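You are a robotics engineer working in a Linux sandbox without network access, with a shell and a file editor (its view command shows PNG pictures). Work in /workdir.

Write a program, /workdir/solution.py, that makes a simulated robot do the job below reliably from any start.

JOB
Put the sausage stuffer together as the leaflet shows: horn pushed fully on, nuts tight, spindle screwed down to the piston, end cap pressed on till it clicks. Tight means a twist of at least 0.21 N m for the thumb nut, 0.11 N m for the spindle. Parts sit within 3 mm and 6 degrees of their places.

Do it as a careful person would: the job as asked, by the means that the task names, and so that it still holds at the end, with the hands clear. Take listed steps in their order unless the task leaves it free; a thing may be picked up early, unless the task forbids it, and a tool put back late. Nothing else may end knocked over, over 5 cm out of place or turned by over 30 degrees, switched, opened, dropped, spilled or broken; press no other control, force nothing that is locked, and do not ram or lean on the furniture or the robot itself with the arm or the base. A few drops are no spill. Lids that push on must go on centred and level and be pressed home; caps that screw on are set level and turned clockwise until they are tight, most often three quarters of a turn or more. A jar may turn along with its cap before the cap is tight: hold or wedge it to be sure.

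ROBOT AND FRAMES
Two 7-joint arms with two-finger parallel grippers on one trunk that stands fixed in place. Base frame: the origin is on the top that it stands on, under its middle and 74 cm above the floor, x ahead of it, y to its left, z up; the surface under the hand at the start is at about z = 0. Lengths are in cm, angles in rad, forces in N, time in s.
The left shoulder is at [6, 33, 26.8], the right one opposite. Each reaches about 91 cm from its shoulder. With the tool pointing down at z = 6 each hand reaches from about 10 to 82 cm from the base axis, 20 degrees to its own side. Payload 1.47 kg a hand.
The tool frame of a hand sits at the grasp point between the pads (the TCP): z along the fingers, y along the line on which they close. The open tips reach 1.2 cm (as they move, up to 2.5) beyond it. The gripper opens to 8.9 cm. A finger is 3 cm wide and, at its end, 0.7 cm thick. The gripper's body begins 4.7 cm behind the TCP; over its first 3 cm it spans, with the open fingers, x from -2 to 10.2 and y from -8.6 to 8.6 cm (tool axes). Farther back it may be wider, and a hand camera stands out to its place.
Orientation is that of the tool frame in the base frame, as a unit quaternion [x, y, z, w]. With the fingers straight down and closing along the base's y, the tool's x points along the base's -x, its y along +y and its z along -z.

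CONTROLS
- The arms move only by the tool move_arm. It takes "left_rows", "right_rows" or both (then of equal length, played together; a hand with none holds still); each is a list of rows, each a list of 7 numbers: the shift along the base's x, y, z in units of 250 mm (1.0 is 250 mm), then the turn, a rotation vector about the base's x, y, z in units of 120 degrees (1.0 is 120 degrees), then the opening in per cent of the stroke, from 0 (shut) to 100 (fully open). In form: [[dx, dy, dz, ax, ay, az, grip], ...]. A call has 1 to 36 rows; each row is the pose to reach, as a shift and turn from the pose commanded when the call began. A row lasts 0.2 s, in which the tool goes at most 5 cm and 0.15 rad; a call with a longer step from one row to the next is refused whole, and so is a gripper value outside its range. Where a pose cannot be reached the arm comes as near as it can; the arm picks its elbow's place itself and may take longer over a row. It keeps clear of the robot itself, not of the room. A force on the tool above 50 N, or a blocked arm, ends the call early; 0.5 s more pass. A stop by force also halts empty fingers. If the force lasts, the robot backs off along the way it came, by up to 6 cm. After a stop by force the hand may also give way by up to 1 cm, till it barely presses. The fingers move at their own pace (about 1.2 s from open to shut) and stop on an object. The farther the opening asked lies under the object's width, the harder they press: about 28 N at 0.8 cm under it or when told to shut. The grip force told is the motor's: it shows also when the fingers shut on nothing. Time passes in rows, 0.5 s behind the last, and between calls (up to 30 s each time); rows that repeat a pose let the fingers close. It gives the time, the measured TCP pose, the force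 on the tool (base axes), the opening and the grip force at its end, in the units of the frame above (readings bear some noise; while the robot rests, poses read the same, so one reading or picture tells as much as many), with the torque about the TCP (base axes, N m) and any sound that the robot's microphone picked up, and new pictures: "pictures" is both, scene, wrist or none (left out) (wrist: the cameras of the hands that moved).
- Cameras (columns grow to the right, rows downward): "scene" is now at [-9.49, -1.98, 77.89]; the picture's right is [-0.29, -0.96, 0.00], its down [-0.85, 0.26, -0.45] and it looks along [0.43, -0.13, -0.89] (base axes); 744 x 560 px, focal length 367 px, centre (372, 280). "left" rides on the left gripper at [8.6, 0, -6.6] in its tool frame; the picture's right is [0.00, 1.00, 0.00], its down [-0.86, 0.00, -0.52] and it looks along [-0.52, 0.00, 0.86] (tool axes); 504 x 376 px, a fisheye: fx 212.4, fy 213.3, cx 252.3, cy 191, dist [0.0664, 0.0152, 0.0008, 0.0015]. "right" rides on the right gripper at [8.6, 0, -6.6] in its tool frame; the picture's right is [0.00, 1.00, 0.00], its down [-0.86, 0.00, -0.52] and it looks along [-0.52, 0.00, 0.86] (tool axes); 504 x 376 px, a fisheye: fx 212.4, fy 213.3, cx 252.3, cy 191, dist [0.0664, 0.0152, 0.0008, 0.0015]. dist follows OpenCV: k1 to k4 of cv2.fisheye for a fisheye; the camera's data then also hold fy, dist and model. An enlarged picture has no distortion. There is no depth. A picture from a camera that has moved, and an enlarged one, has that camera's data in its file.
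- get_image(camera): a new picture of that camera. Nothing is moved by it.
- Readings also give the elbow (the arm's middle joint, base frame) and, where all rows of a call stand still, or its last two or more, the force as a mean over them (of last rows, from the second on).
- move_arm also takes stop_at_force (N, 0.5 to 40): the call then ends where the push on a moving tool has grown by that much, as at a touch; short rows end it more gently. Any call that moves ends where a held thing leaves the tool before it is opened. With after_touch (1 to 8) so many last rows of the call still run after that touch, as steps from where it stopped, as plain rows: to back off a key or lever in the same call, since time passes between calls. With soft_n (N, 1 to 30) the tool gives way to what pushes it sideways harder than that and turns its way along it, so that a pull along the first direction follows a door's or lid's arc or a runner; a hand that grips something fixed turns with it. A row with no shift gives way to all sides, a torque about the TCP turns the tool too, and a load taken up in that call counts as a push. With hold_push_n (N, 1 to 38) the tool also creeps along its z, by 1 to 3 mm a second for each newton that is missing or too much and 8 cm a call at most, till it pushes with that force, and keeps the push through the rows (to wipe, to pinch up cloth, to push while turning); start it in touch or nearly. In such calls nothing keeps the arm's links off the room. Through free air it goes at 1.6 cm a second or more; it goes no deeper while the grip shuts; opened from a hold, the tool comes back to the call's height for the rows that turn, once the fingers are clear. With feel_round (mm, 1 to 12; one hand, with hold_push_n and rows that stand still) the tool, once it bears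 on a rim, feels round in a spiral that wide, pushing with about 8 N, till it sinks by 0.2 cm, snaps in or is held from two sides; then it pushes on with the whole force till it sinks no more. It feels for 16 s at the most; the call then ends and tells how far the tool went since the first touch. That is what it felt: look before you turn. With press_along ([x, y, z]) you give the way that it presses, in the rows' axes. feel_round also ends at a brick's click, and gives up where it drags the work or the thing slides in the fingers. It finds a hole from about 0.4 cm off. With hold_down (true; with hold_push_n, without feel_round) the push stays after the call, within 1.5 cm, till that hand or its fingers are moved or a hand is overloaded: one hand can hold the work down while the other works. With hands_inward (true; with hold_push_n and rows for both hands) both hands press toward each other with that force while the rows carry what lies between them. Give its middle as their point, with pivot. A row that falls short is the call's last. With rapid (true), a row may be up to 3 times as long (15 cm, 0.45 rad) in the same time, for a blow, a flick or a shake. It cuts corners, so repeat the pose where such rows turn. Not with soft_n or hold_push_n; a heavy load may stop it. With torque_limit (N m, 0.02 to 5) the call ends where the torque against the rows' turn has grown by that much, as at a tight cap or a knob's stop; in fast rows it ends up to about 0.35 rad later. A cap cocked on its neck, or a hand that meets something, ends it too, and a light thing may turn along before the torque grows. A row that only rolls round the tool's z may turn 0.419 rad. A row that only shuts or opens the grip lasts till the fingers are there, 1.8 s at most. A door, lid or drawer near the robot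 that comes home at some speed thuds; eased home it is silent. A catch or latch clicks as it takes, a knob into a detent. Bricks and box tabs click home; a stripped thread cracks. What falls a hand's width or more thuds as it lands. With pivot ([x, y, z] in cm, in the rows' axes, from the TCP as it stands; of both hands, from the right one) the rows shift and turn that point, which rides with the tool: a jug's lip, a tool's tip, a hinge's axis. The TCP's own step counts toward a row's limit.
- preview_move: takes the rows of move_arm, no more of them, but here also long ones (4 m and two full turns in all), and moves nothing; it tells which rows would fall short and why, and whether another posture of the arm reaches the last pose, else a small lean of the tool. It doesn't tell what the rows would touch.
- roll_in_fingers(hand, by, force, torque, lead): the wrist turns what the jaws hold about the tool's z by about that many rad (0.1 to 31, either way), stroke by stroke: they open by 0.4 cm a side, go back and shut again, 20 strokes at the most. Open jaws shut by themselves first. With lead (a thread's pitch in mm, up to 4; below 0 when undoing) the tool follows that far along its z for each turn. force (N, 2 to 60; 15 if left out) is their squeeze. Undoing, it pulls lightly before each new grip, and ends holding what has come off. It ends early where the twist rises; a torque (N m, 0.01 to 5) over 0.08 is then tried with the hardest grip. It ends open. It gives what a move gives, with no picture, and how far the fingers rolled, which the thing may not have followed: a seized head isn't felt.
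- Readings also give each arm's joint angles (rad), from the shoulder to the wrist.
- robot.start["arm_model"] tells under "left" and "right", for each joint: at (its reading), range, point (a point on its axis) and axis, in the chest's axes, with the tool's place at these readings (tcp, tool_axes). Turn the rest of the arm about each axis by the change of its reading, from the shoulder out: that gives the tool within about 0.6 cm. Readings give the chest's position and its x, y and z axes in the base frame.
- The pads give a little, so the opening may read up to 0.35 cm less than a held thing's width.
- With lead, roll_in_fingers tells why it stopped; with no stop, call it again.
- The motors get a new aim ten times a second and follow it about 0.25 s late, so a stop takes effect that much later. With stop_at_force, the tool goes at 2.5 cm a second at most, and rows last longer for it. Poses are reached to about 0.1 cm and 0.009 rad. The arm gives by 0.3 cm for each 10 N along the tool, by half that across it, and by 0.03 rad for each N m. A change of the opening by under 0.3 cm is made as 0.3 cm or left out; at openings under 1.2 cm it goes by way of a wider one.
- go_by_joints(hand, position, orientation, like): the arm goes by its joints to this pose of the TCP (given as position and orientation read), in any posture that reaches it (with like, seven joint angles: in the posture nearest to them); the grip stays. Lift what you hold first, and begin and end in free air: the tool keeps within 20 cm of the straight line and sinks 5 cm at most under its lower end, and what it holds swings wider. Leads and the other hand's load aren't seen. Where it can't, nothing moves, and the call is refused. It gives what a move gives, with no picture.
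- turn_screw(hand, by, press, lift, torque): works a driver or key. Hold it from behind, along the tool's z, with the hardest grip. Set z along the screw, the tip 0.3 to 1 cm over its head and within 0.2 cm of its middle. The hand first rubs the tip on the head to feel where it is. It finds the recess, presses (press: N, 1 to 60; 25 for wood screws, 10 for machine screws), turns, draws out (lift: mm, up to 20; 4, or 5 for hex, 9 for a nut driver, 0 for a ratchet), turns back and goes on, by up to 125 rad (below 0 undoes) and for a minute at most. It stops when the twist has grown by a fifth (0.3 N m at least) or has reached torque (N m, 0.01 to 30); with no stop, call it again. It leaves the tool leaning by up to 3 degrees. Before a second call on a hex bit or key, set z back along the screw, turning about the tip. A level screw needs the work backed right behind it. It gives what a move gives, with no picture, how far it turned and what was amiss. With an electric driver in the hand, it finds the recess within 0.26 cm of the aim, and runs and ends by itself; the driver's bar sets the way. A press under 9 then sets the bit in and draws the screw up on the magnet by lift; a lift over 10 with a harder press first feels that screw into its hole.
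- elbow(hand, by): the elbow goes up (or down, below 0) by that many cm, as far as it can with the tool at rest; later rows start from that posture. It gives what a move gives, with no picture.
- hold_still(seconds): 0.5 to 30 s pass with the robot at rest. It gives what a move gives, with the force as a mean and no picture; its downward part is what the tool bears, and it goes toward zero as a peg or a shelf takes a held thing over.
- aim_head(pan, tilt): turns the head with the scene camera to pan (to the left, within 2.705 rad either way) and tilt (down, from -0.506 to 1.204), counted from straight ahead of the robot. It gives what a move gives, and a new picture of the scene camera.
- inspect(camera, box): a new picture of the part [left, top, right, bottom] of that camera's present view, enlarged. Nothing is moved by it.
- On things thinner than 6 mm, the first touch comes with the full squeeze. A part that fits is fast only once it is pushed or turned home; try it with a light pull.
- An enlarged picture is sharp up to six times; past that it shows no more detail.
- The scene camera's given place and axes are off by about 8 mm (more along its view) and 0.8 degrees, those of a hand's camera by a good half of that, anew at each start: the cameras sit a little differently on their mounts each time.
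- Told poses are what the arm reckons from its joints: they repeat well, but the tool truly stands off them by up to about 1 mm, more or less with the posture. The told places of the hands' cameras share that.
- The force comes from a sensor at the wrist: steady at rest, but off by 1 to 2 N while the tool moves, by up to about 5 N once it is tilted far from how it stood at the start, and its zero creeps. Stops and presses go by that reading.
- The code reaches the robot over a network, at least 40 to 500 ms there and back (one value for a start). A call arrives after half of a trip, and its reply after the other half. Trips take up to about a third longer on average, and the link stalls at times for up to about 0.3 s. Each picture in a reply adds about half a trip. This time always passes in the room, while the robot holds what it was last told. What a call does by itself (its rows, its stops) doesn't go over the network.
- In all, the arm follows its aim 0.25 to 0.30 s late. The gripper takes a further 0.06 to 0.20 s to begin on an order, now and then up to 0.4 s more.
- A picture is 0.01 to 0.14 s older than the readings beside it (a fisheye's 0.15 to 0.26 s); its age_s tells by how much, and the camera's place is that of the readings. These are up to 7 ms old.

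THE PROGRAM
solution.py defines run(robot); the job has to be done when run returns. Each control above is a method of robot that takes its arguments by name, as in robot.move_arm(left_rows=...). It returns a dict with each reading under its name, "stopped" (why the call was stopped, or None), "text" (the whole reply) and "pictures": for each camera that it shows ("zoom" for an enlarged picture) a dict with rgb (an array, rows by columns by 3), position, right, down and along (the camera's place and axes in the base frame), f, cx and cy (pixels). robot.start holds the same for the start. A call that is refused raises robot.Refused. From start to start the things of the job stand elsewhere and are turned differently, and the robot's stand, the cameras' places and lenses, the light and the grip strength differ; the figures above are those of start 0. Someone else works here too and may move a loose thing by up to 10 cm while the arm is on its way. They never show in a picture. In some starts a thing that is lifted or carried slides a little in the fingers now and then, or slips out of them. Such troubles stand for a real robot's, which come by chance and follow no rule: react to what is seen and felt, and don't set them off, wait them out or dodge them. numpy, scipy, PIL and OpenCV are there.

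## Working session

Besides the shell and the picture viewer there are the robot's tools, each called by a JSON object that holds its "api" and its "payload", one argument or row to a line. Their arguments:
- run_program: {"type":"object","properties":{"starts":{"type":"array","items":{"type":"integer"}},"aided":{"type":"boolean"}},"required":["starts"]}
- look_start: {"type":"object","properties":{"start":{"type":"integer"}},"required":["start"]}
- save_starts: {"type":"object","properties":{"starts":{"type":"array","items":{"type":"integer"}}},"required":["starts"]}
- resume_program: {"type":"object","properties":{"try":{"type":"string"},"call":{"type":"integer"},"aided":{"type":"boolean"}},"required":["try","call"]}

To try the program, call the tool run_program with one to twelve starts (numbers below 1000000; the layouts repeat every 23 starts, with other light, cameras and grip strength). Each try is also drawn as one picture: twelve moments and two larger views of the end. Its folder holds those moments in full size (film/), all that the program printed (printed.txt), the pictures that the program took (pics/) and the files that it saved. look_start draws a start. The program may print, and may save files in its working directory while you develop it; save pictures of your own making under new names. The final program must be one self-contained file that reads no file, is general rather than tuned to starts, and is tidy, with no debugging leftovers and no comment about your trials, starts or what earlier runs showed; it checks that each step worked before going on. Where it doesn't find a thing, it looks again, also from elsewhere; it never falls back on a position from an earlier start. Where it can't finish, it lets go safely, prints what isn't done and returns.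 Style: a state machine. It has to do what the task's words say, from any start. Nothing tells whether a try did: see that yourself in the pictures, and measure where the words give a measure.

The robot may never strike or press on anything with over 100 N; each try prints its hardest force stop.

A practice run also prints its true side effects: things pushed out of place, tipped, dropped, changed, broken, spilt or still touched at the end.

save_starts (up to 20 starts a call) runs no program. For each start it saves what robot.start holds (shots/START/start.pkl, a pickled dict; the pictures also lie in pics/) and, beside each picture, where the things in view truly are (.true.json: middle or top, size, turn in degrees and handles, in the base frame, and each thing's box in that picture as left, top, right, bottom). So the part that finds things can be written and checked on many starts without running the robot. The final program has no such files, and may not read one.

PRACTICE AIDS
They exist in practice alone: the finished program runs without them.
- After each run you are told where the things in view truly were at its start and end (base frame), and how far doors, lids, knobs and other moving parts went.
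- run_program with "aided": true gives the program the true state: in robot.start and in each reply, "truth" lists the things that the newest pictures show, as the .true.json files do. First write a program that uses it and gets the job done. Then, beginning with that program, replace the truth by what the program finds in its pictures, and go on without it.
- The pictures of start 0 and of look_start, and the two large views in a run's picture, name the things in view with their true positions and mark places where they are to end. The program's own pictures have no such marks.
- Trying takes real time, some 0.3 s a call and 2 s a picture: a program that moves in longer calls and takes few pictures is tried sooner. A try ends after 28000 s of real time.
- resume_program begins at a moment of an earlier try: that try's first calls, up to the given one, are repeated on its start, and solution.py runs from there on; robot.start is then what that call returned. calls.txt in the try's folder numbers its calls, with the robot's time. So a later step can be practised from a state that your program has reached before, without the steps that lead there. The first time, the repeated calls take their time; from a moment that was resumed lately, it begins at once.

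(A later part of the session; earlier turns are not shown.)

```bash
cd /workdir && cat src/a_geometry.py src/b_pictures.py
```

```text
from dataclasses import dataclass, field
from itertools import product

import cv2
import numpy as np
from scipy.spatial import ConvexHull
from scipy.spatial.transform import Rotation

PI = np.pi
UP = np.array([0.0, 0.0, 1.0])
HANDS = ("left", "right")


# ------------------------------------------------------------------ geometry

def vec(*values):
    return np.array(values, float)


def unit(v):
    return v / np.maximum(np.linalg.norm(v, axis=-1, keepdims=True), 1e-12)


def wrap(angle, period=2 * PI):
    return (angle + period / 2) % period - period / 2


def turn(rotvec):
    return Rotation.from_rotvec(rotvec).as_matrix()


def turn_of(matrix):
    return Rotation.from_matrix(matrix).as_rotvec()


def heading(angle):
    return vec(np.cos(angle), np.sin(angle), 0)


def level_grid(xs, ys, z=0.0):
    return np.stack(np.broadcast_arrays(xs[:, None], ys[None], z), -1).astype(float)


class Pose:
    """A place and an attitude; `a @ b` is pose or points b, given in a's frame."""

    def __init__(self, p=(0, 0, 0), R=None):
        self.p = np.array(p, float)
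        self.R = np.eye(3) if R is None else R

    @classmethod
    def flat(cls, x, y, z=0.0, yaw=0.0):
        return cls((x, y, z), turn(yaw * UP))

    def __matmul__(self, other):
        if isinstance(other, Pose):
            return Pose(self.p + self.R @ other.p, self.R @ other.R)
        return np.asarray(other, float) @ self.R.T + self.p

    def inverse(self):
        return Pose(-self.R.T @ self.p, self.R.T)

    def shifted(self, shift):
        return Pose(self.p + shift, self.R)

    def nudged(self, step):
        """Shifted by step[:3] and turned by step[3:], both in its own axes."""
        return self @ Pose(step[:3], turn(step[3:]))

    @property
    def yaw(self):
        return np.arctan2(self.R[1, 0] - self.R[0, 1], self.R[0, 0] + self.R[1, 1])

    @property
    def tilt(self):
        return np.arccos(np.clip(self.R[2, 2], -1, 1))


def tool_down(p, yaw, lean=0.0):
    """Fingers down, camera looking toward `yaw`; `lean` swings the fingers that way."""
    return Pose(p, turn(yaw * UP) @ turn(vec(0, -lean, 0)) @ np.diag([-1.0, 1.0, -1.0]))


def tool_lean(tool):
    return PI - tool.tilt


def tool_yaw(tool):
    return np.arctan2(-tool.R[0, 1], tool.R[1, 1])


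class Solids:
    """Upright boxes and cylinders, each in a pose, that tell their distance to points."""

    def __init__(self, items):
        self.items = list(items)
        self.centre = np.array([pose.p for pose, _, _ in self.items]).reshape(-1, 3)
        self.axes = np.array([pose.R for pose, _, _ in self.items]).reshape(-1, 3, 3)
        self.half = np.array([half for _, half, _ in self.items], float).reshape(-1, 3)
        self.radius = np.array([radius for _, _, radius in self.items], float)

    def distance(self, points):
        best = np.full(points.shape[:-1], 99.0)
        for centre, axes, half, radius in zip(self.centre, self.axes, self.half, self.radius):
            q = np.abs((points - centre) @ axes) - half
            x, y, z = q[..., 0], q[..., 1], q[..., 2]
            side = np.hypot(np.maximum(x, 0), np.maximum(y, 0)) + np.minimum(np.maximum(x, y), 0) - radius
            gap = np.hypot(np.maximum(side, 0), np.maximum(z, 0)) + np.minimum(np.maximum(side, z), 0)
            best = np.minimum(best, gap)
        return best


def box(x, y, z):
    """A solid spanning these (low, high) ranges."""
    spans = np.array([x, y, z], float)
    return Pose(spans.mean(1)), (spans[:, 1] - spans[:, 0]) / 2, 0.0


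def drum(radius, z0, z1, x=0.0, y=0.0):
    return Pose((x, y, (z0 + z1) / 2)), vec(0, 0, (z1 - z0) / 2), radius


def placed(pose, solids):
    return [(pose @ own, half, radius) for own, half, radius in solids]


# ------------------------------------------------------------------ pictures

FAINT = 5.0         # a step of colour, per pixel, that half counts as an edge


class Picture:
    """An undistorted picture and its camera; `mount` corrects the camera's told pose."""

    def __init__(self, data, mount=np.zeros(6)):
        self.rgb = np.asarray(data["rgb"], np.uint8)
        axes = np.array([data["right"], data["down"], data["along"]], float).T
        self.told = Pose(data["position"], turn(turn_of(axes)))
        self.camera = self.told.nudged(mount)
        self.f = data["f"]
        self.centre = vec(data["cx"], data["cy"]) - 0.5
        self.size = vec(self.rgb.shape[1], self.rgb.shape[0])
        self.smooth = cv2.GaussianBlur(self.rgb.astype(np.float32), (0, 0), 0.8)
        self.fields = {}

    def project(self, points, camera=None):
        camera = camera or self.camera
        local = (points - camera.p) @ camera.R
        return self.centre + self.f * local[..., :2] / np.maximum(local[..., 2:], 1e-3)

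    def inside(self, pixels, margin=2):
        return np.all((pixels >= margin) & (pixels < self.size - 1 - margin), -1)

    def on_level(self, pixels, z):
        rays = np.concatenate([(pixels - self.centre) / self.f, np.ones_like(pixels[..., :1])], -1) @ self.camera.R.T
        return self.camera.p + rays * ((z - self.camera.p[2]) / rays[..., 2:])

    def scale(self, point):
        """Pixels to the centimetre at a point."""
        return self.f / ((point - self.camera.p) @ self.camera.R[:, 2])

    def edge_field(self, blur):
        """For each pixel, the doubled direction of its colour step, with a length from 0 (none) to 1 (clear)."""
        if blur not in self.fields:
            steps = np.zeros(self.rgb.shape[:2] + (2,), np.float32)
            for channel in cv2.split(self.rgb):
                image = cv2.GaussianBlur(channel.astype(np.float32), (0, 0), blur)
                dx, dy = (cv2.Sobel(image, cv2.CV_32F, *order, scale=blur / 8) for order in ((1, 0), (0, 1)))
                steps[..., 0] += dx * dx - dy * dy
                steps[..., 1] += 2 * dx * dy
            steps /= np.hypot(steps[..., :1], steps[..., 1:]) + FAINT ** 2
            self.fields = {blur: steps}
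        return self.fields[blur]


def resized(data, factor):
    rgb = cv2.resize(np.asarray(data["rgb"], np.uint8), None, fx=factor, fy=factor,
                     interpolation=cv2.INTER_AREA if factor < 1 else cv2.INTER_LINEAR)
    return {**data, "rgb": rgb, **{key: factor * data[key] for key in ("f", "cx", "cy")}}


def sample(image, pixels):
    flat = np.asarray(pixels, np.float32).reshape(-1, 2)
    rows = -(-len(flat) // 1024)
    grid = np.resize(flat, (rows, 1024, 2))
    values = cv2.remap(image, grid, None, cv2.INTER_LINEAR, borderMode=cv2.BORDER_REPLICATE)
    return values.reshape((-1,) + image.shape[2:])[:len(flat)].reshape(pixels.shape[:-1] + image.shape[2:])


def lens_pixels(lens, local):
    """Pixels of points (in camera axes) in a camera's own, unenlarged view."""
    out = np.maximum(np.hypot(local[:, 0], local[:, 1]), 1e-9)
    angle = np.arctan2(out, local[:, 2])
    if lens.get("model") == "fisheye":
        radius = angle * (1 + sum(k * angle ** (2 * i + 2) for i, k in enumerate(lens["dist"])))
    else:
        radius = np.tan(np.minimum(angle, 1.5))
    return vec(lens["cx"], lens["cy"]) + vec(lens["f"], lens.get("fy", lens["f"])) * local[:, :2] * (radius / out)[:, None]


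# ------------------------------------------------------- outlines and fitting

def circle(radius, z, x=0.0, y=0.0, count=40):
    angle = (np.arange(count) + 0.5) * 2 * PI / count
    out = np.stack([np.cos(angle), np.sin(angle), 0 * angle], 1)
    return vec(x, y, z) + radius * out, np.cross(UP, out)


def line(a, b, count=12):
    a, b = np.array(a, float), np.array(b, float)
    share = (np.arange(count)[:, None] + 1) / (count + 1)
    return a + share * (b - a), np.tile(unit(b - a), (count, 1))


def polygon(corners, z, count=12):
    corners = [(*corner, z) for corner in corners]
    sides = [line(a, b, count) for a, b in zip(corners, corners[1:] + corners[:1])]
    return np.concatenate([p for p, _ in sides]), np.concatenate([t for _, t in sides])


def moved(pose, edge):
    return pose @ edge[0], edge[1] @ pose.R.T


class Flank:
    """The two sides of a cone frustum as they show from an eye; the cone stands on the z axis of `pose`."""

    def __init__(self, r0, z0, r1, z1, pose=Pose(), count=8):
        self.r0, self.z0, self.r1, self.z1, self.pose, self.count = r0, z0, r1, z1, pose, count

    def edge(self, eye):
        eye = self.pose.inverse() @ eye
        radius_at_eye = self.r0 + (self.r1 - self.r0) * (eye[2] - self.z0) / (self.z1 - self.z0)
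        spread = np.arccos(np.clip(radius_at_eye / max(np.hypot(*eye[:2]), 1e-6), -1, 1))
        outs = [heading(np.arctan2(eye[1], eye[0]) + side * spread) for side in (-1, 1)]
        sides = [line(out * self.r0 + self.z0 * UP, out * self.r1 + self.z1 * UP, self.count) for out in outs]
        return moved(self.pose, [np.concatenate(both) for both in zip(*sides)])


class Brow:
    """The far half of a level circle: the outline of a dome."""

    def __init__(self, radius, z):
        self.points, self.tangents = circle(radius, z)

    def edge(self, eye):
        far = np.argsort(self.points[:, :2] @ eye[:2])[:len(self.points) // 2]
        return self.points[far], self.tangents[far]


class Shape:
    """A rigid thing: the edges that show from above, the solids that fill it, the turn about its z after which it
    looks the same, the further edges that tell it from the side, and points of each of its colours."""

    lies = Pose()

    def __init__(self, edges, solids, period=0.0, sides=(), **marks):
        self.edges, self.solids, self.period, self.sides = edges, solids, period, list(sides)
        self.marks = {colour: np.array(points, float) for colour, points in marks.items()}

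    def outline(self, eye):
        edges = self.edges + self.sides * bool(unit(eye)[2] < 0.5)
        edges = [edge if isinstance(edge, tuple) else edge.edge(eye) for edge in edges]
        return np.concatenate([p for p, _ in edges]), np.concatenate([t for _, t in edges])

    def resting(self, R):
        """The pose with this attitude in which it just touches the table."""
        return Pose(UP * max(np.abs(own.R[2]) @ half + radius * np.sin(own.tilt) - own.p[2]
                             for own, half, radius in placed(Pose(R=R), self.solids)), R)

    def bounds(self, margin=0.0):
        """Corners of the box round its edges."""
        points = self.outline(vec(30, 20, 50))[0]
        low, high = points.min(0) - margin, points.max(0) + margin
        return np.array([(x, y, z) for x in (low[0], high[0]) for y in (low[1], high[1]) for z in (low[2], high[2])])


class Group(Shape):
    """Shapes in their poses, as one rigid thing; only edges within `radius` of its origin count."""

    def __init__(self, members, radius=np.inf):
        super().__init__([], [solid for shape, pose in members for solid in placed(pose, shape.solids)], 2 * PI)
        self.members, self.radius = members, radius
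        for shape, pose in members:
            for colour, points in shape.marks.items():
                self.marks[colour] = np.r_[self.marks.get(colour, np.zeros((0, 3))), pose @ points]

    def outline(self, eye):
        edges = [moved(pose, shape.outline(pose.inverse() @ eye)) for shape, pose in self.members]
        points, tangents = (np.concatenate(both) for both in zip(*edges))
        near = np.linalg.norm(points, axis=1) < self.radius
        return points[near], tangents[near]


class Fallen(Group):
    """A shape tipped over by `tilt` toward `side`, with the middle of its marks over the origin. The marks are
    given inside of it, and lifted to its top. `holds` are points of it, with its width across its axis there; those
    with a third entry have that width along the axis."""

    def __init__(self, shape, tilt, holds, side=0.0, **marks):
        lies = shape.resting(turn(tilt * heading(side + PI / 2)))
        self.lies = lies.shifted(-np.mean(lies @ np.concatenate(list(marks.values())), 0) * vec(1, 1, 0))
        self.holds, self.side = holds, side
        super().__init__([(shape, self.lies)])
        columns = {colour: (self.lies @ points)[:, None] + np.arange(6, 0, -0.05)[:, None] * UP
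                   for colour, points in marks.items()}
        self.marks = {colour: np.array([column[np.argmax(Solids(self.solids).distance(column) < 0.05)] for column in some])
                      for colour, some in columns.items()}


RAY_STEPS = np.r_[0.12, 0.25, 0.45, np.arange(0.7, 6, 0.35), np.arange(6, 24, 0.6)]


def hidden(points, eye, solids):
    """Which points lie behind a solid, as seen from the eye."""
    to_eye = eye - points
    steps = np.minimum(RAY_STEPS, np.linalg.norm(to_eye, axis=1)[:, None] - 1.0)
    return Solids(solids).distance(points[:, None] + steps[..., None] * unit(to_eye)[:, None]).min(1) < -0.03


def covered(picture, points, solids, margin):
    """Like `hidden`, for many points: those within `margin` of a solid's image that lie lower than its top."""
    pixels, behind = picture.project(points), np.zeros(len(points), bool)
    for pose, half, radius in solids:
        corners = np.array(list(product(*zip(-half, half))))
        hull = pose @ (corners[:, None] + circle(radius, 0, count=12)[0]).reshape(-1, 3)
        if ((hull - picture.camera.p) @ picture.camera.R[:, 2]).min() > 0.5:
            sides = ConvexHull(picture.project(hull)).equations
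            inside = (pixels @ sides[:, :2].T + sides[:, 2]).max(1) < margin * picture.scale(pose.p)
            behind |= inside & (points[:, 2] < hull[:, 2].max())
    return behind


def visible_outline(picture, shape, pose, screens=(), camera=None):
    """Points and tangents (in the shape's frame) of the edges that a picture should show."""
    camera = camera or picture.camera
    points, tangents = shape.outline(pose.inverse() @ camera.p)
    world = pose @ points
    shown = picture.inside(picture.project(world, camera), 4)
    shown &= ~hidden(world, camera.p, placed(pose, shape.solids) + list(screens))
    return points[shown], tangents[shown]


def across(picture, pose, points, tangents, camera=None):
    """Pixels of edge points and the unit directions across the edges there."""
    pixels = picture.project(pose @ points, camera)
    along = unit(picture.project(pose @ (points + 0.01 * tangents), camera) - pixels)
    return pixels, along[:, ::-1] * vec(-1, 1)


def find_edges(picture, pixels, normals, reach):
    """Offsets along the normals to the clearest step of colour within reach, and how clear it is (0 to 1)."""
    offsets = np.arange(-reach - 1.5, reach + 1.6, 0.5)
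    along = normals[:, ::-1] * vec(1, -1)
    grid = (pixels[:, None, None] + offsets[:, None, None] * normals[:, None, None]
            + np.linspace(-3, 3, 5)[:, None] * along[:, None, None])
    profile = sample(picture.smooth, grid).mean(2)
    slope = np.linalg.norm(profile[:, 4:] - profile[:, :-4], axis=-1) / 2
    offsets = offsets[3:-3]
    before, here, after = slope[:, :-2], slope[:, 1:-1], slope[:, 2:]
    peaks = np.where((here >= before) & (here > after), np.sqrt(here) * np.exp(-0.5 * (offsets / reach) ** 2), 0)
    rows, best = np.arange(len(pixels)), peaks.argmax(1)
    before, here, after = before[rows, best], here[rows, best], after[rows, best]
    shift = 0.25 * (before - after) / np.minimum(before - 2 * here + after, -1e-6)
    clarity = here ** 2 / (here ** 2 + FAINT ** 2) * (peaks[rows, best] > 0)
    return offsets[best] + np.clip(shift, -0.5, 0.5), clarity


def adjust(shape, pictures, unpack, spread, reaches, screens):
    """Robust least squares of an outline on the pictures' edges. `unpack` turns the unknowns, which are
    expected within `spread` of zero, into the shape's pose and the cameras. Gives them and the support."""
    spread = np.array(spread, float)
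    free = np.flatnonzero(spread)
    x, support = np.zeros(len(spread)), 0.0
    for reach in reaches:
        pose, cameras = unpack(x)
        marks, clarity = [], []
        for picture, camera in zip(pictures, cameras):
            points, tangents = visible_outline(picture, shape, pose, screens, camera)
            if len(points) < 6:
                return x, 0.0
            pixels, normals = across(picture, pose, points, tangents, camera)
            offsets, clear = find_edges(picture, pixels, normals, reach)
            marks.append((points, pixels + offsets[:, None] * normals, normals))
            clarity.append(clear)
        clarity = np.concatenate(clarity)

        def misses(values):
            at, eyes = unpack(values)
            return np.concatenate([np.sum((picture.project(at @ points, eye) - edges) * normals, 1)
                                   for picture, eye, (points, edges, normals) in zip(pictures, eyes, marks)])

        miss = misses(x)
        J = np.stack([(misses(x + 1e-4 * np.eye(len(x))[i]) - miss) / 1e-4 for i in free], 1)
        step = np.zeros(len(free))
        for width in (0.8, 0.6, 0.45, 0.35, 0.3, 0.3):
            weight = clarity / (1 + ((miss + J @ step) / (width * reach)) ** 2) ** 2
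            step = -np.linalg.solve(J.T @ (weight[:, None] * J) + np.diag(spread[free] ** -2),
                                    J.T @ (weight * miss) + x[free] / spread[free] ** 2)
        x[free] += step
        support = np.mean(clarity * (np.abs(miss + J @ step) < 1.2))
    return x, support


WIDE = 10, 7, 5, 4, 3, 2.5      # pixels within which edges are sought, round after round, from a rough guess


def fit(shape, pose, pictures, spread, screens=(), reaches=(7, 5, 3, 2.5)):
    """The pose near the given one that lays a shape on the pictures' edges, and the share of it that they bear out."""
    cameras = [picture.camera for picture in pictures]
    x, support = adjust(shape, pictures, lambda x: (pose.nudged(x), cameras), spread, reaches, screens)
    return pose.nudged(x), support


LEVEL = np.eye(3)[:2]


def search(picture, shape, poses, radius, screens=(), axes=LEVEL):
    """The best match of a shape within `radius` (along the given axes) of any of these poses, and its score."""
    scale = picture.scale(poses[0].p)
    step = max(2.5 / scale, radius / 28)
    steps = picture.edge_field(round(0.9 * step * scale) / 2)
    ticks = np.arange(-int(radius / step), int(radius / step) + 1) * step
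    shifts = np.array(list(product(ticks, repeat=len(axes)))) @ axes
    shifts = shifts[np.linalg.norm(shifts, axis=1) <= radius + 1e-6]
    likely = 1 - 0.2 * np.sum(shifts ** 2, 1) / radius ** 2
    best = poses[0], 0.0
    for pose in poses:
        points, tangents = visible_outline(picture, shape, pose, screens)
        if len(points) < 6:
            continue
        normals = across(picture, pose, points, tangents)[1]
        wanted = np.stack([normals[:, 0] ** 2 - normals[:, 1] ** 2, 2 * normals[:, 0] * normals[:, 1]], 1)
        pixels = picture.project((pose @ points) + shifts[:, None])
        scores = likely * np.mean(np.sum(sample(steps, pixels) * wanted, 2) * picture.inside(pixels), 1)
        if scores.max() > best[1]:
            best = pose.shifted(shifts[scores.argmax()]), scores.max()
    return best


# ------------------------------------------------------------------- colours

WOOD = vec(0.28, -0.37)
COLOURS = {"wood": (0, 0), "light": (-0.27, 0.34), "red": (0.97, 0.27), "brass": (0.05, -0.95), "meat": (0.16, 0.22)}


def tint(rgb):
    """Colour without brightness: the logarithms of red and of blue against green."""
    logs = np.log(rgb + 4)
    return np.stack([logs[..., 0] - logs[..., 1], logs[..., 2] - logs[..., 1]], -1)


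def colour_maps(picture, table):
    """For each colour, where the picture shows it. The wood at these points of the table sets the white balance."""
    pixels = picture.project(table)
    wood = sample(picture.smooth, pixels)
    wood = wood[picture.inside(pixels) & (np.linalg.norm(tint(wood) - WOOD, axis=1) < 0.3)]
    wood = wood if len(wood) else 90 * np.exp([[WOOD[0], 0, WOOD[1]]])
    centres = (np.median(tint(wood), 0) + list(COLOURS.values())).astype(np.float32)
    nearest = np.concatenate([np.argmin(np.sum((tint(strip)[:, :, None] - centres) ** 2, 3), 2).astype(np.uint8)
                              for strip in np.array_split(picture.smooth, 20)])
    maps = {colour: nearest == index for index, colour in enumerate(COLOURS)}
    dark = picture.smooth[..., 1] < 0.74 * np.median(wood[:, 1])
    maps["black"], maps["light"] = maps["light"] & dark, maps["light"] & ~dark
    maps["meat"] |= maps["light"]       # glare pales it
    blur = 0.15 * picture.scale(table.mean(0))
    return {colour: cv2.GaussianBlur(shown * np.uint8(255), (0, 0), blur) for colour, shown in maps.items()}


def coloured(picture, maps, colour, points):
    """How much of a colour shows at each of these points, from 0 to 1."""
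    pixels = picture.project(points)
    return sample(maps[colour], pixels) * picture.inside(pixels) / 255


def open_marks(shape, pose):
    """The marks of a shape that show from above, in their places."""
    marks = {colour: pose @ points for colour, points in shape.marks.items()}
    marks = {colour: points[~hidden(points, pose.p + 200 * UP, placed(pose, shape.solids))]
             for colour, points in marks.items()}
    return {colour: points for colour, points in marks.items() if len(points) > 2}


def colour_match(picture, maps, shape, pose, screens):
    """The share of a shape's marks that have their colour, for the colour that does worst."""
    shares = []
    for colour, points in open_marks(shape, pose).items():
        shown = picture.inside(picture.project(points))
        shown &= ~hidden(points, picture.camera.p, placed(pose, shape.solids) + screens)
        shares.append(np.sum(shown * coloured(picture, maps, colour, points)) / max(shown.sum(), 0.6 * len(points)))
    return min(shares)


def proposals(picture, maps, shape, yaws, spots):
    """How well the colours on and round a shape fit, for each of these turns on each of these spots."""
    def share(colour, points, where):
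        return coloured(picture, maps, colour, points + where[:, None]).mean(1) if len(where) else np.zeros(0)

    rim = shape.bounds(1.5)[[0, 2, 4, 6]] * vec(1, 1, 0)
    rim = np.r_[rim, (rim + rim[[1, 3, 0, 2]]) / 2]
    scores = np.zeros((len(yaws), len(spots)))
    for row, yaw in zip(scores, yaws):
        marks = open_marks(shape, Pose.flat(0, 0, 0, yaw))
        alive, score = np.arange(len(spots)), np.ones(len(spots))
        for colour, points in marks.items():
            for some, least in ((points[::3], 0.1), (points, 0.4)):
                match = share(colour, some, spots[alive])
                alive, score, match = alive[match > least], score[match > least], match[match > least]
            score = np.minimum(score, match)
        around = 0 if "wood" in marks else share(next(iter(marks)), Pose.flat(0, 0, 0, yaw) @ rim, spots[alive])
        row[alive] = score * (1 - 0.8 * around)
    return scores


def sightings(picture, maps, shape, spots, screens):
    """Poses in which a shape may lie on these spots: proposed by its colours, then laid on the picture's edges.
    Each comes with the share of its outline that is borne out."""
    size, period = np.abs(shape.bounds()[:, :2]).max(), shape.period
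    yaws = np.arange(0, max(period, 0.1), PI / 12)
    scores = proposals(picture, maps, shape, yaws, spots)
    turns = np.linspace(-0.2, 0.2, 3 + 2 * int(size / 2)) if period else (0,)
    large = size > 9        # enough to show how far the camera is off its told height and tilt
    rocking = 0.012 * large + 0.05 * (shape.lies.tilt > 0)
    spread = 0.5 + large, 0.5 + large, 1.2 * large, rocking, rocking, 0.1 * bool(period)
    found, least = [], max(0.3, 0.55 * scores.max(initial=0))
    while scores.max(initial=0) > least and len(found) < 10:
        row, index = np.unravel_index(scores.argmax(), scores.shape)
        poses = [Pose.flat(*spots[index], yaws[row] + more) for more in turns]
        pose = search(picture, shape, poses, 0.7 + 0.15 * size, screens)[0]
        pose, support = fit(shape, pose, [picture], spread, screens, WIDE if large else WIDE[3:])
        found.append((Pose.flat(*pose.p[:2], spots[index, 2], pose.yaw), support))
        scores[np.ix_(np.abs(wrap(yaws - yaws[row], period or 1)) < 0.4,
                      np.linalg.norm(spots - spots[index], axis=1) < 1.2 + 0.25 * size)] = 0
    return found
```

```bash
cd /workdir && cat src/c_parts.py src/d_kinematics.py
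```

```text
# --------------------------------------------------------------------- parts
# Each part's frame lies on its axis at its underside; the horn's lies in its middle, with y toward its socket.

def rectangle(half_x, half_y):
    return [(-half_x, -half_y), (half_x, -half_y), (half_x, half_y), (-half_x, half_y)]


def hexagon(radius):
    return [tuple(radius * heading(k * PI / 3)[:2]) for k in range(6)]


def dots(radius, z, count=8):
    return circle(radius, z, count=count)[0]


def lying(z):
    """A frame at this height whose z runs along -y."""
    return Pose((0, 0, z), turn(vec(PI / 2, 0, 0)))


PLATE_TOP, SHOULDER, STUD_TOP = 1.8, 13.0, 15.8
POST_X, AXIS_Y, DISH_Y = 5.8, 4.5, -6.3
SPOUT_Z, SPOUT_END = 4.2, 6.42
HORN_DROOP = 0.092      # as it lies on the table
POSTS = [Pose((x, AXIS_Y, 0)) for x in (-POST_X, POST_X)]

BASE = Shape(
    [polygon(rectangle(7.97, 9.465), PLATE_TOP, 20), circle(3.205, PLATE_TOP, 0, AXIS_Y),
     circle(2.51, PLATE_TOP, 0, DISH_Y)]
    + [edge for post in POSTS for edge in (moved(post, circle(0.8, SHOULDER, count=24)),
                                           moved(post, circle(0.29, STUD_TOP, count=12)),
                                           Flank(0.4, SHOULDER + 0.3, 0.4, 15.2, post, 6))],
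    [box((-8, 8), (-9.5, 9.5), (0, PLATE_TOP)), box((1, 1.7), (0.5, 1.1), (0, 6)), box((-1.7, -1), (0.5, 1.1), (0, 6))]
    + [solid for post in POSTS for solid in placed(post, [drum(0.8, 0, SHOULDER), drum(0.4, 0, 15.4),
                                                          drum(0.29, 0, STUD_TOP)])],
    2 * PI, red=list(product((-7.2, -4, 4, 7.2), (-8.7, -3, 1.5, 8.7), [PLATE_TOP])))
DISH = Shape([circle(2.6, 2.2), circle(2.3, 2.2), circle(2.2, 0)], [drum(2.2, 0, 2.2), drum(2.6, 2.0, 2.2)],
             light=dots(2.1, 2.2, 12))
BARREL = Shape([circle(3.0, 10, count=28), circle(2.82, 10, count=20), circle(2.7, 9.85, count=20),
                Flank(3.0, 1, 3.0, 9, count=5), Flank(0.8, 3.3, 0.8, 6.1, lying(SPOUT_Z), 32)]
               + [moved(lying(SPOUT_Z), circle(radius, out, count=20))
                  for radius, out in ((0.54, SPOUT_END), (0.65, SPOUT_END), (0.8, 6.2))],
               [drum(3.0, 0, 9.8)] + placed(lying(SPOUT_Z), [drum(0.8, 0, 6.2), drum(0.62, 0, SPOUT_END)]),
               2 * PI, [circle(3.0, 0), Flank(3.0, 0, 3.0, 10, count=20)],
               meat=dots(1.1, 9.85), light=line((0, -3.8, 5), (0, -6.4, 5), 5)[0])
HORN = Shape([Flank(1.3, -4.1, 1.3, -1.6, lying(0)), Flank(1.3, -1.6, 0.775, 0.1, lying(0), 6),
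              Flank(0.775, 0.1, 0.775, 4.1, lying(0), 12), moved(lying(0), circle(1.3, -4.1, count=24)),
              moved(lying(0), circle(0.775, 4.1, count=20))],
             placed(lying(0), [drum(1.29, -4.1, -1.6), drum(1.0, -1.6, -0.7), drum(0.765, -4.1, 4.1)]),
             2 * PI, light=[(x, y, 1.15) for x in (-0.65, 0.65) for y in (2, 3.6)] + [(0, y, 0.8) for y in (-0.5, -2, -3.6)])
PISTON = Shape([circle(2.64, 1.2), circle(0.8, 4.2, count=16), circle(0.9, 4.1, count=24), Flank(0.9, 1.6, 0.9, 4.0)],
               [drum(2.64, 0, 1.2), drum(0.9, 0, 4.1), drum(0.8, 0, 4.2)], sides=[circle(2.64, 0)],
               light=dots(2.1, 1.2, 12))
CROSSBAR = Shape([line((-7.5, y, 1.2), (7.5, y, 1.2), 24) for y in (-1.59, 1.59)]
                 + [line((x, -1.59, 1.2), (x, 1.59, 1.2), 10) for x in (-7.5, 7.5)]
                 + [circle(0.62, 1.1, count=16)] + [circle(0.43, 1.1, x, count=16) for x in (-POST_X, POST_X)],
                 [box((-7.5, 7.5), (-1.6, 1.6), (0, 1.1))], PI, red=list(product((-7, -3, 3, 7), (-1.1, 1.1), [1.2])))
NUT = Shape([circle(1.48, 1.4, count=61), circle(0.427, 1.4, count=24)], [drum(1.48, 0.5, 1.4), drum(0.8, 0, 0.5)],
            sides=[circle(1.48, 0.5, count=61), Flank(1.48, 0.5, 1.48, 1.4, count=5), circle(0.8, 0, count=30),
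                   Flank(0.8, 0, 0.8, 0.5, count=3), circle(0.48, 0, count=24)], brass=dots(1.05, 1.4))
SPINDLE = Shape([circle(1.38, 8.8, count=61), Flank(0.4, 10.7, 0.4, 11.4, count=5), circle(0.3, 11.6, count=16),
                 Flank(0.6, 8.9, 0.6, 9.5, count=4), Flank(0.58, 0.2, 0.58, 7.4, count=14), circle(0.58, 0.12)],
                [drum(1.38, 7.6, 8.8), drum(0.58, 0.1, 9.6), drum(0.48, 0.1, 10.6), drum(0.39, 0.1, 11.5)],
                sides=[circle(1.38, 7.6), Flank(0.58, 0.2, 0.58, 7.4, count=25)], light=dots(1.0, 8.8))
HEX = Shape([line((*corner, 9.6), (*corner, 10.5), 10) for corner in hexagon(0.57)] + [polygon(hexagon(0.57), 9.6, 5)],
            [drum(0.47, 9.0, 10.6), drum(0.39, 9.0, 11.5)])
RING = Shape([circle(1.3, 0.8), circle(0.643, 0.8, count=24)], [drum(1.3, 0, 0.8)],
             sides=[circle(1.3, 0), Flank(1.3, 0, 1.3, 0.8, count=5)], brass=dots(0.97, 0.8))
KNOB = Pose((6.4, 0, 0))
CRANK = Shape([circle(1.3, 1.0), polygon(hexagon(0.61), 1.0, 4), Flank(0.93, 0.8, 1.14, 3.8, KNOB),
               moved(KNOB, circle(0.8, 4.4, count=16)), moved(KNOB, circle(1.15, 4.0, count=24))]
              + [line((1.3, y, 0.65), (5.3, y, 0.65)) for y in (-0.69, 0.69)],
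              [drum(1.3, 0, 1.0), box((0, 7.3), (-0.69, 0.69), (0.1, 0.65))]
              + placed(KNOB, [drum(0.93, 0.7, 4.1), drum(1.08, 3, 4.0)]),
              2 * PI, [circle(1.3, 0), Flank(1.3, 0, 1.3, 1.0, count=4), Flank(0.93, 0.8, 1.14, 3.8, KNOB, 15)]
              + [line((1.3, y, z), (7.3, y, z), 20) for y in (-0.69, 0.69) for z in (0.1, 0.7)],
              black=KNOB @ dots(0.6, 4.2), light=np.r_[dots(0.95, 1.0, 6), line((1, 0, 0.65), (5.5, 0, 0.65), 3)[0]])
CAP_TOP = 1.8
CAP = Shape([Flank(1.1, 0.1, 1.1, 1.3, count=5), Brow(1.1, 1.4), circle(1.1, 0.0)], [drum(1.1, 0, 1.5)],
            black=dots(0.7, 1.5))

ON_REST = {"horn": Pose((-3.0, 0.1, 2.67)), "spindle": Pose((3.5, 0, 0.8))}
REST = Shape([polygon(rectangle(6, 5), 0.8, 12), moved(Pose((3.5, 0, 0)), polygon(rectangle(1.8, 1.8), 3.2, 6))],
             [box((-6, 6), (-5, 5), (0, 0.8)), box((1.7, 5.3), (-1.8, 1.8), (0, 3.2))]
             + [box(x, y, (0, 2.5)) for x, y in (((-5.15, -4.4), (2.45, 3.25)), ((-1.6, -0.85), (2.45, 3.25)),
                                                 ((-5.15, -3.85), (-3.45, -2.65)), ((-2.15, -0.85), (-3.45, -2.65)))],
             wood=list(product((-5.7, -0.3, 0.7, 5.7), (-4.5, -1, 4.5), [0.8])))
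LEAFLET_FACE = Pose((0, -1.98, 13.25), turn(vec(PI / 3, 0, 0)))
LEAFLET = Shape([moved(LEAFLET_FACE, polygon(rectangle(21, 15.3), 0, 30))],
                placed(LEAFLET_FACE, [box((-21, 21), (-15.3, 15.3), (-7, 0))]) + [box((-21, 21), (3, 9.7), (0, 15))],
                2 * PI, light=LEAFLET_FACE @ np.r_[line((-23, -14.3, 0), (23, -14.3, 0), 6)[0],
                                                   list(product((-20, 20), (-14, -11, -8), [0]))],
                wood=np.r_[line((-23, -11.3, 0), (23, -11.3, 0), 6)[0], list(product((-22.5, 22.5), (-9.5, -8, -6), [0]))])
TABLE_HALF = 39.0, 60.0
TABLE = Shape([polygon(rectangle(*TABLE_HALF), 0, 60)], [])

SHAPES = {"base": BASE, "dish": DISH, "barrel": BARREL, "horn": HORN, "piston": PISTON, "crossbar": CROSSBAR,
          "first nut": NUT, "second nut": NUT, "spindle": SPINDLE, "ring": RING, "crank": CRANK, "cap": CAP,
          "rest": REST, "leaflet": LEAFLET}


def ridge(spread, *heights):
    """Marks for a round part that lies on its side."""
    return list(product([0], (-spread, 0, spread), heights))


NUT_FALLS = [Fallen(NUT, PI / 2, [(0.95 * UP, 3.0), (0.7 * UP, 1.4, "along")], brass=ridge(0.8, 0.7, 1.2)),
             Fallen(NUT, PI, [(0.95 * UP, 3.0)], brass=dots(1.1, 0.9))]
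FALLS = {
    "barrel": [Fallen(BARREL, PI / 2, [(7 * UP, 6.0)], side,        # it rolls until its spout touches the table
                      light=np.r_[line((0, 0, 0), (0, 0, 10), 6)[0], line((0, -3, 4.2), (0, -7, 4.2), 3)[0]])
               for side in (-0.37, PI + 0.37)],
    "horn": [Fallen(HORN, HORN_DROOP, [], -PI / 2,
                    light=list(product((-0.6, 0.6), (2, 3.6), [0])) + [(0, y, 0) for y in (-0.5, -2, -3.6)])],
    "piston": [Fallen(PISTON, tilt, [(3 * UP, 1.8), (0.6 * UP, 5.28)],
                      light=ridge(1.5, 0.6) + [(0, 0, 2.8), (0, 0, 3.6)]) for tilt in (PI / 2, 2.11)],
    "first nut": NUT_FALLS, "second nut": NUT_FALLS,
    "spindle": [Fallen(SPINDLE, 1.465, [(8.2 * UP, 2.8), (5 * UP, 1.2)],
                       light=ridge(0.7, 8.2) + [(0, 0, z) for z in (4.5, 6, 9.8)])],
    "ring": [Fallen(RING, PI / 2, [(0.4 * UP, 2.6), (0.4 * UP, 0.8, "along")], brass=ridge(0.7, 0.25, 0.55))],
    "crank": [Fallen(CRANK, 1.47, [(KNOB @ (2.6 * UP), 2.2), (vec(3.2, 0, 0.4), 0.6, "along")], side,
                     black=KNOB @ list(product((-0.4, 0.4), [0], (2, 3.4))),
                     light=[(x, 0, 0.4) for x in (-0.6, 0, 0.6, 2.5)]) for side in (-PI / 2, PI / 2)],
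    "cap": [Fallen(CAP, PI / 2, [(0.8 * UP, 2.2), (0.9 * UP, 1.8, "along")], black=ridge(0.5, 0.4, 1.2))],
}


# --------------------------------------------------------------------- steps

STROKE = 8.88


def finger_reach(opening):
    """How far the finger tips stand beyond the TCP; they swing on 5.5 cm links."""
    return np.sqrt(5.5 ** 2 - (opening / 2 - 0.89) ** 2) - 3.0


def spins(count):
    return [Pose.flat(0, 0, 0, 2 * PI * k / count) for k in range(count)]


LEANS = (0, -0.2, 0.2, -0.35, 0.35, -0.5, 0.5, -0.65, 0.65, -0.8, 0.8)
ALL_ROUND = np.arange(24) * PI / 12


@dataclass(eq=False)
class Grip:
    """A place where a part can be held: the point between the finger tips, and the part's width there."""
    tips: tuple
    width: float
    yaws: tuple = (0, PI / 12)    # directions of the hand, besides the turns that leave the part the same
    corner: float = 0.8           # a leaning hand takes the part this far toward the pads' lower corner
    slack: float = 1.4            # how much wider the fingers open to let it go
    shut: float = 0.0
    leans: tuple = LEANS
    penalty: float = 0.0

    @property
    def gape(self):
        """The opening with which the hand goes over the part."""
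        return min(self.width + 1.4, STROKE)

    @property
    def loose(self):
        return min(self.width + self.slack, STROKE)

    def grasps(self, leans):
        """Tool poses in the part's frame."""
        return [tool_down(self.tips + (1.5 - self.corner) * abs(np.sin(lean)) * UP, yaw, lean)
                @ Pose((-self.corner * np.sign(lean), 0, -finger_reach(self.width)))
                for lean, yaw in product(leans, self.yaws)]


@dataclass(eq=False)
class Rescue(Grip):
    """A grip on a part that lies in the pose `lies`. The pads are centred on the point, as far as the table lets
    them."""
    lies: Pose = Pose()

    def grasps(self, leans):
        point, tools = self.lies @ self.tips, []
        for lean, yaw in product(leans, self.yaws):
            slope = abs(np.sin(lean))
            aside = np.clip(1.5 - (point[2] - 0.6) / max(slope, 0.01), 0, 0.9)
            bottom = point[2] - 0.5 * np.cos(lean) - (1.5 - aside) * slope
            tool = tool_down(point + max(0.15 - bottom, 0) * UP, yaw, lean)
            tools.append(self.lies.inverse() @ tool @ Pose((-aside * np.sign(lean), 0, 0.5 - finger_reach(self.width))))
        return tools


def rescues(fallen):
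    return [Rescue(point, width, fallen.side + PI / 2 * len(along) + vec(0, PI), lies=fallen.lies,
                   leans=LEANS[:3] if along else LEANS + (-0.95, 0.95), penalty=4 * len(along))
            for point, width, *along in fallen.holds]


RESCUES = {name: [grip for fallen in falls for grip in rescues(fallen)] for name, falls in FALLS.items()}


@dataclass(eq=False)
class Step:
    """How one part goes on. Distances "short" of the seat are counted along `back`, in the part's frame."""
    name: str
    partners: tuple           # what it goes on; the seat is given in the frame of the first
    seat: tuple
    entry: float              # this far short it first meets its partner
    standoff: float           # from this far short the hand looks at both
    grip: Grip                # how it is held to be put on
    spare: tuple = ()         # other grips by which it can be picked up
    alike: list = field(default_factory=lambda: spins(12))    # turns that leave it the same
    leans: tuple = (0,)       # leans of the hand with which it can be put on
    back: tuple = (0, 0, 1)
    aside: float = 0.0        # how far along y it is held aside for the look at its partner
    play: float = 0.0         # how far it can shift sideways in its seat
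    wobble: float = 0.005     # how far it can roll between the pads
    push: float = 10.0        # the force with which it goes on
    click: float = 0.0        # the force on its top that then makes it click
    pitch: float = 0.0        # of its thread, which takes it down the last `travel` cm
    travel: float = 0.0
    torque: float = 0.0
    lies: tuple = (0, 0, 0)   # the turn with which it lies on the table
    relay: float = 9.0        # the cost of laying it down to take it anew
    hangs: Pose = Pose()      # how it hangs in its seat until the next part clamps it
    braced: bool = False      # whether it is a push fit, for which the other hand has to hold the barrel

    @property
    def shape(self):
        return SHAPES[self.name]


NUT_STEP = dict(partners=("base", "crossbar"), entry=1.6, standoff=5.6, grip=Grip((0, 0, 0.3), 3.0),
                pitch=0.125, travel=0.8, torque=0.33)
STEPS = [
    Step("dish", ("base",), (0, DISH_Y, 1.0), entry=0.9, standoff=12, grip=Grip((0, 0, 1.1), 5.2, shut=4.6),
         play=0.3, wobble=0.12, push=5),
    Step("barrel", ("base",), (0, AXIS_Y, 1.0), entry=5.2, standoff=12, grip=Grip((0, 0, 8.0), 6.0, ALL_ROUND[:13]),
         spare=(Grip((0, 0, 8.0), 6.0, ALL_ROUND[13:]),),
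         alike=spins(1), play=0.25, push=8),
    Step("horn", ("barrel",), (0, -8.2, SPOUT_Z), entry=2.3, standoff=5.4,
         grip=Grip((0, 1.7, -0.9), 2.6, (PI / 2,), corner=0, slack=0.8),
         spare=(Grip((0, 0, -0.5), 8.2, (0, PI), corner=0),)
         + tuple(Grip((0, 0.55, -0.9), 2.56, (side * PI / 2,), corner=0, leans=side * vec(0, -0.2, -0.35, -0.5), penalty=8)
                 for side in (-1, 1))
         + tuple(Grip((0, y, -0.5), width, (-PI / 2, PI / 2), corner=0, leans=LEANS[:5], penalty=16)
                 for y, width in ((3.4, 2.6), (-1.2, 1.55), (-3.2, 1.55))),
         alike=[Pose(R=turn(vec(0, roll, 0))) for roll in (0, -0.35, 0.35, -0.6, 0.6)], leans=LEANS[:5],
         back=(0, -1, 0), play=0.25, push=36, braced=True, lies=(HORN_DROOP, 0, 0)),
    Step("piston", ("barrel",), (0, 0, 6.8), entry=3.2, standoff=8.5, grip=Grip((0, 0, 2.9), 1.8, slack=0.8)),
    Step("crossbar", ("base",), (0, AXIS_Y, SHOULDER), entry=2.8, standoff=6.8, grip=Grip((0, 0, 0.2), 3.2, (0,)),
         spare=tuple(Grip((x, 0, 0.2), 3.2, (0,), penalty=0.7 * abs(x)) for x in (-3, 3, -5.5, 5.5)),
         alike=spins(2), aside=6.0, push=12),
    Step("first nut", seat=(POST_X, AXIS_Y, 14.2), **NUT_STEP),
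    Step("second nut", seat=(-POST_X, AXIS_Y, 14.2), **NUT_STEP),
    Step("spindle", ("crossbar",), (0, 0, -0.8), entry=2.0, standoff=5.0, grip=Grip((0, 0, 6.7), 2.8, (0, PI / 6), corner=0),
         alike=spins(6), leans=LEANS, pitch=0.175, travel=1.0, torque=0.22, lies=(0, 1.465, 0), relay=40),
    Step("ring", ("spindle",), (0, 0, 8.8), entry=2.8, standoff=6.8, grip=Grip((0, 0, 0.2), 2.6)),
    Step("crank", ("spindle", "ring"), (0, 0, 9.6), entry=2.0, standoff=6.0, grip=Grip((0, 0, 0.2), 2.32, (0, PI)),
         spare=(Grip(KNOB @ (1.8 * UP), 2.25, ALL_ROUND[::2], penalty=4.5),),
         alike=spins(1), aside=3.5, hangs=Pose((0, 0, 0.19), turn(vec(0, 0.15, 0)))),
    Step("cap", ("spindle", "crank"), (0, 0, 10.6), entry=1.0, standoff=5.0, grip=Grip((0, 0, 0.3), 2.2), click=38),
]

# Closed fingers on the rear half of the barrel's rim, in the barrel's frame.
BRACES = [tool_down(2.6 * heading(side) + 10.1 * UP, side + skew + PI * (lean > 0), lean) @ Pose((0, 0, -finger_reach(0)))
          for side in np.radians(np.arange(15, 166, 25)) for skew in (0, -0.6, 0.6) for lean in (0.25, 0.5, 0.75, -0.3, -0.6)]


# ---------------------------------------------------------------- kinematics

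def gripper_balls(opening):
    """Spheres (x, y, z, radius) in the tool frame that fill out the gripper."""
    tip, half = finger_reach(opening), opening / 2
    balls = []
    for side in (-1, 1):
        for x in (-1.15, 0, 1.15):
            balls.append((x, side * (half + 0.35), tip - 0.38, 0.38))
        for x in (-0.9, 0.9):
            balls += [(x, side * (half + 0.65), tip - up, 0.68) for up in (1.5, 2.5, 3.5)]
        balls += [(0, side * (half + 1.4), tip - 4.4, 1.3), (0, side * (half + 2.8), tip - 5.5, 1.0),
                  (0, side * (half + 4.0), tip - 6.5, 1.0), (0, side * (half + 3.4), tip - 7.8, 1.0),
                  (0, side * 3.2, -6.8, 2.2), (0, side * 2.3, -9.5, 3.1), (-4.3, side * 0.9, -9.0, 1.4)]
        balls += [(8.6, side * 1.0, z, 1.7) for z in (-6.4, -8.2)]
    balls += [(0, 0, -6.8, 2.2), (-4.0, 0, -11.0, 2.0), (5.5, 0, -10.8, 1.4), (0, 0, -13.0, 4.4)]
    return np.array(balls, float)


def lowest(tool, balls):
    return np.min((tool @ balls[:, :3])[:, 2] - balls[:, 3])


def gripper_screens(opening):
    """The fingers and the palm in the tool frame, as they hide things from the hand's camera."""
    tip, half = finger_reach(opening), opening / 2
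    return [box((-2.2, 2.2), (-4.2, 4.2), (-12, -4.4))] + [
        box((-1.6, 1.6), sorted((side * half, side * (half + thick))), (tip - 9, tip - back))
        for side in (-1, 1) for thick, back in ((0.9, -0.1), (1.5, 0.8), (4.5, 3.8))]


class Chain:
    """One arm's joints and a coarse model of its links. Postures come in rows of seven angles."""

    def __init__(self, model, chest, side):
        self.side = side
        self.zero = np.array(model["at"])
        self.low, self.high = np.array(model["range"]).T
        self.points = np.array(model["point"]) + chest
        self.axes = unit(np.array(model["axis"]))
        self.tcp = np.array(model["tcp"]) + chest
        self.tool = turn(turn_of(np.array(model["tool_axes"]).T))
        self.foot = self.points[0] * vec(1, 1, 0)

    def forward(self, q):
        """Joint points, joint axes, TCP and tool axes."""
        R = np.tile(np.eye(3), (len(q), 1, 1))
        t = np.zeros((len(q), 3))
        points, axes = [], []
        for i, (point, axis) in enumerate(zip(self.points, self.axes)):
            points.append(R @ point + t)
            axes.append(R @ axis)
            R = R @ turn((q[:, i] - self.zero[i])[:, None] * axis)
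            t = points[-1] - R @ point
        return np.stack(points, 1), np.stack(axes, 1), R @ self.tcp + t, R @ self.tool

    def pose(self, q):
        _, _, p, R = self.forward(q[None])
        return Pose(p[0], R[0])

    def solve(self, q, p, R, rounds=14):
        """Postures near q, with the same elbow swivel (joint 3), at these tool poses; and which of them exist."""
        q = np.array(q, float)
        free = [0, 1, 3, 4, 5, 6]
        for _ in range(rounds):
            points, axes, at, has = self.forward(q)
            error = np.concatenate([(p - at) / 30, turn_of(R @ has.transpose(0, 2, 1))], 1)
            J = np.concatenate([np.cross(axes, at[:, None] - points) / 30, axes], 2)[:, free]
            step = np.linalg.solve(J @ J.transpose(0, 2, 1) + 1e-4 * np.eye(6), J @ error[..., None])[..., 0]
            q[:, free] += step / np.maximum(1, np.abs(step).max(1, keepdims=True) / 0.5)
        return q, np.abs(error).max(1) < 2e-3

    def postures(self, p, R, swivel):
        """Elbow-up postures at tool poses, each with its elbow swivel; and which of them exist."""
        wrist = p - 25 * R[:, :, 2] - self.foot
        azimuth = self.side * np.arctan2(wrist[:, 1], wrist[:, 0])
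        seeds = np.tile(vec(0, -0.2, 0, 2.2, 0, 1.0, 0), (len(p), 1))
        seeds[:, 0], seeds[:, 2] = azimuth - 0.8 * swivel, swivel
        seeds[:, 6] = azimuth - self.side * np.arctan2(-R[:, 0, 1], R[:, 1, 1]) + PI
        q, found = self.solve(seeds, p, R)
        q[:, 6] = wrap(q[:, 6])
        return q, found

    def slack(self, q):
        """How far each posture is from its nearest joint stop."""
        return np.minimum(q - self.low, self.high - q).min(-1)

    def balls(self, q, in_tool):
        """Spheres of the trunk end, of the elbow and forearm, and of the hand: centres and radii of each group."""
        points, axes, p, R = self.forward(q)
        shoulder, upper, elbow, wrist, flange = (points[:, i] for i in (1, 2, 3, 4, 6))
        up, back = unit(upper - shoulder), -R[:, :, 2]
        fore = axes[:, 4] * np.sign(np.sum(axes[:, 4] * (wrist - elbow), 1))[:, None]
        hinge, bend, twist = (self.side * axes[:, i] for i in (1, 3, 5))
        corner = wrist - 34.2 * fore
        near = [(shoulder - drop * UP, 5.0) for drop in (25, 20.5, 16, 11, 6)]
        near += [(shoulder + out * hinge + rise * up, 4.9)
                 for out, rise in ((-1.5, 0), (4, 0), (9, 0), (9, 5.5), (9, 11), (4, 11.5), (-1, 12))]
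        middle = [(shoulder + 18 * up, 4.8), (upper - 4 * up, 4.8), (wrist - 6 * fore - 5 * twist, 3.6)]
        middle += [(joint + out * bend, 4.4) for joint in (elbow, corner) for out in (1.5, -3.5, -8.3)]
        middle += [(wrist - behind * fore, 4.3) for behind in (28, 22, 17, 12)]
        hand = [(wrist - 5 * twist, 4.0), (wrist, 4.2), (flange + 10 * back, 4.4), (flange + 4 * back, 4.2)]
        groups = [(np.stack([c for c, _ in group], 1), np.array([r for _, r in group]))
                  for group in (near, middle, hand)]
        carried = p[:, None] + in_tool[:, :3] @ R.transpose(0, 2, 1)
        groups[2] = np.concatenate([groups[2][0], carried], 1), np.r_[groups[2][1], in_tool[:, 3]]
        return groups


def gap_between(a, b):
    """Least gap between two groups of spheres, for each posture."""
    squares = (a[0] ** 2).sum(2)[:, :, None] + (b[0] ** 2).sum(2)[:, None] - 2 * a[0] @ b[0].transpose(0, 2, 1)
    return (np.sqrt(np.maximum(squares, 0)) - a[1][:, None] - b[1]).min((1, 2))


def joined(groups):
    return np.concatenate([c for c, _ in groups], 1), np.concatenate([r for _, r in groups])


def screened(eye, points, spheres):
    """For each posture, which points lie behind its spheres as seen from the eye."""
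    centres, radii = spheres[0] - eye, spheres[1]
    rays, lengths = unit(points - eye), np.linalg.norm(points - eye, axis=1)
    behind = np.zeros((len(centres), len(points)), bool)
    for centre, radius in zip(centres.transpose(1, 0, 2), radii):
        along = centre @ rays.T
        behind |= ((centre ** 2).sum(1)[:, None] - along ** 2 < radius ** 2) & (along > 0) & (along < lengths)
    return behind
```

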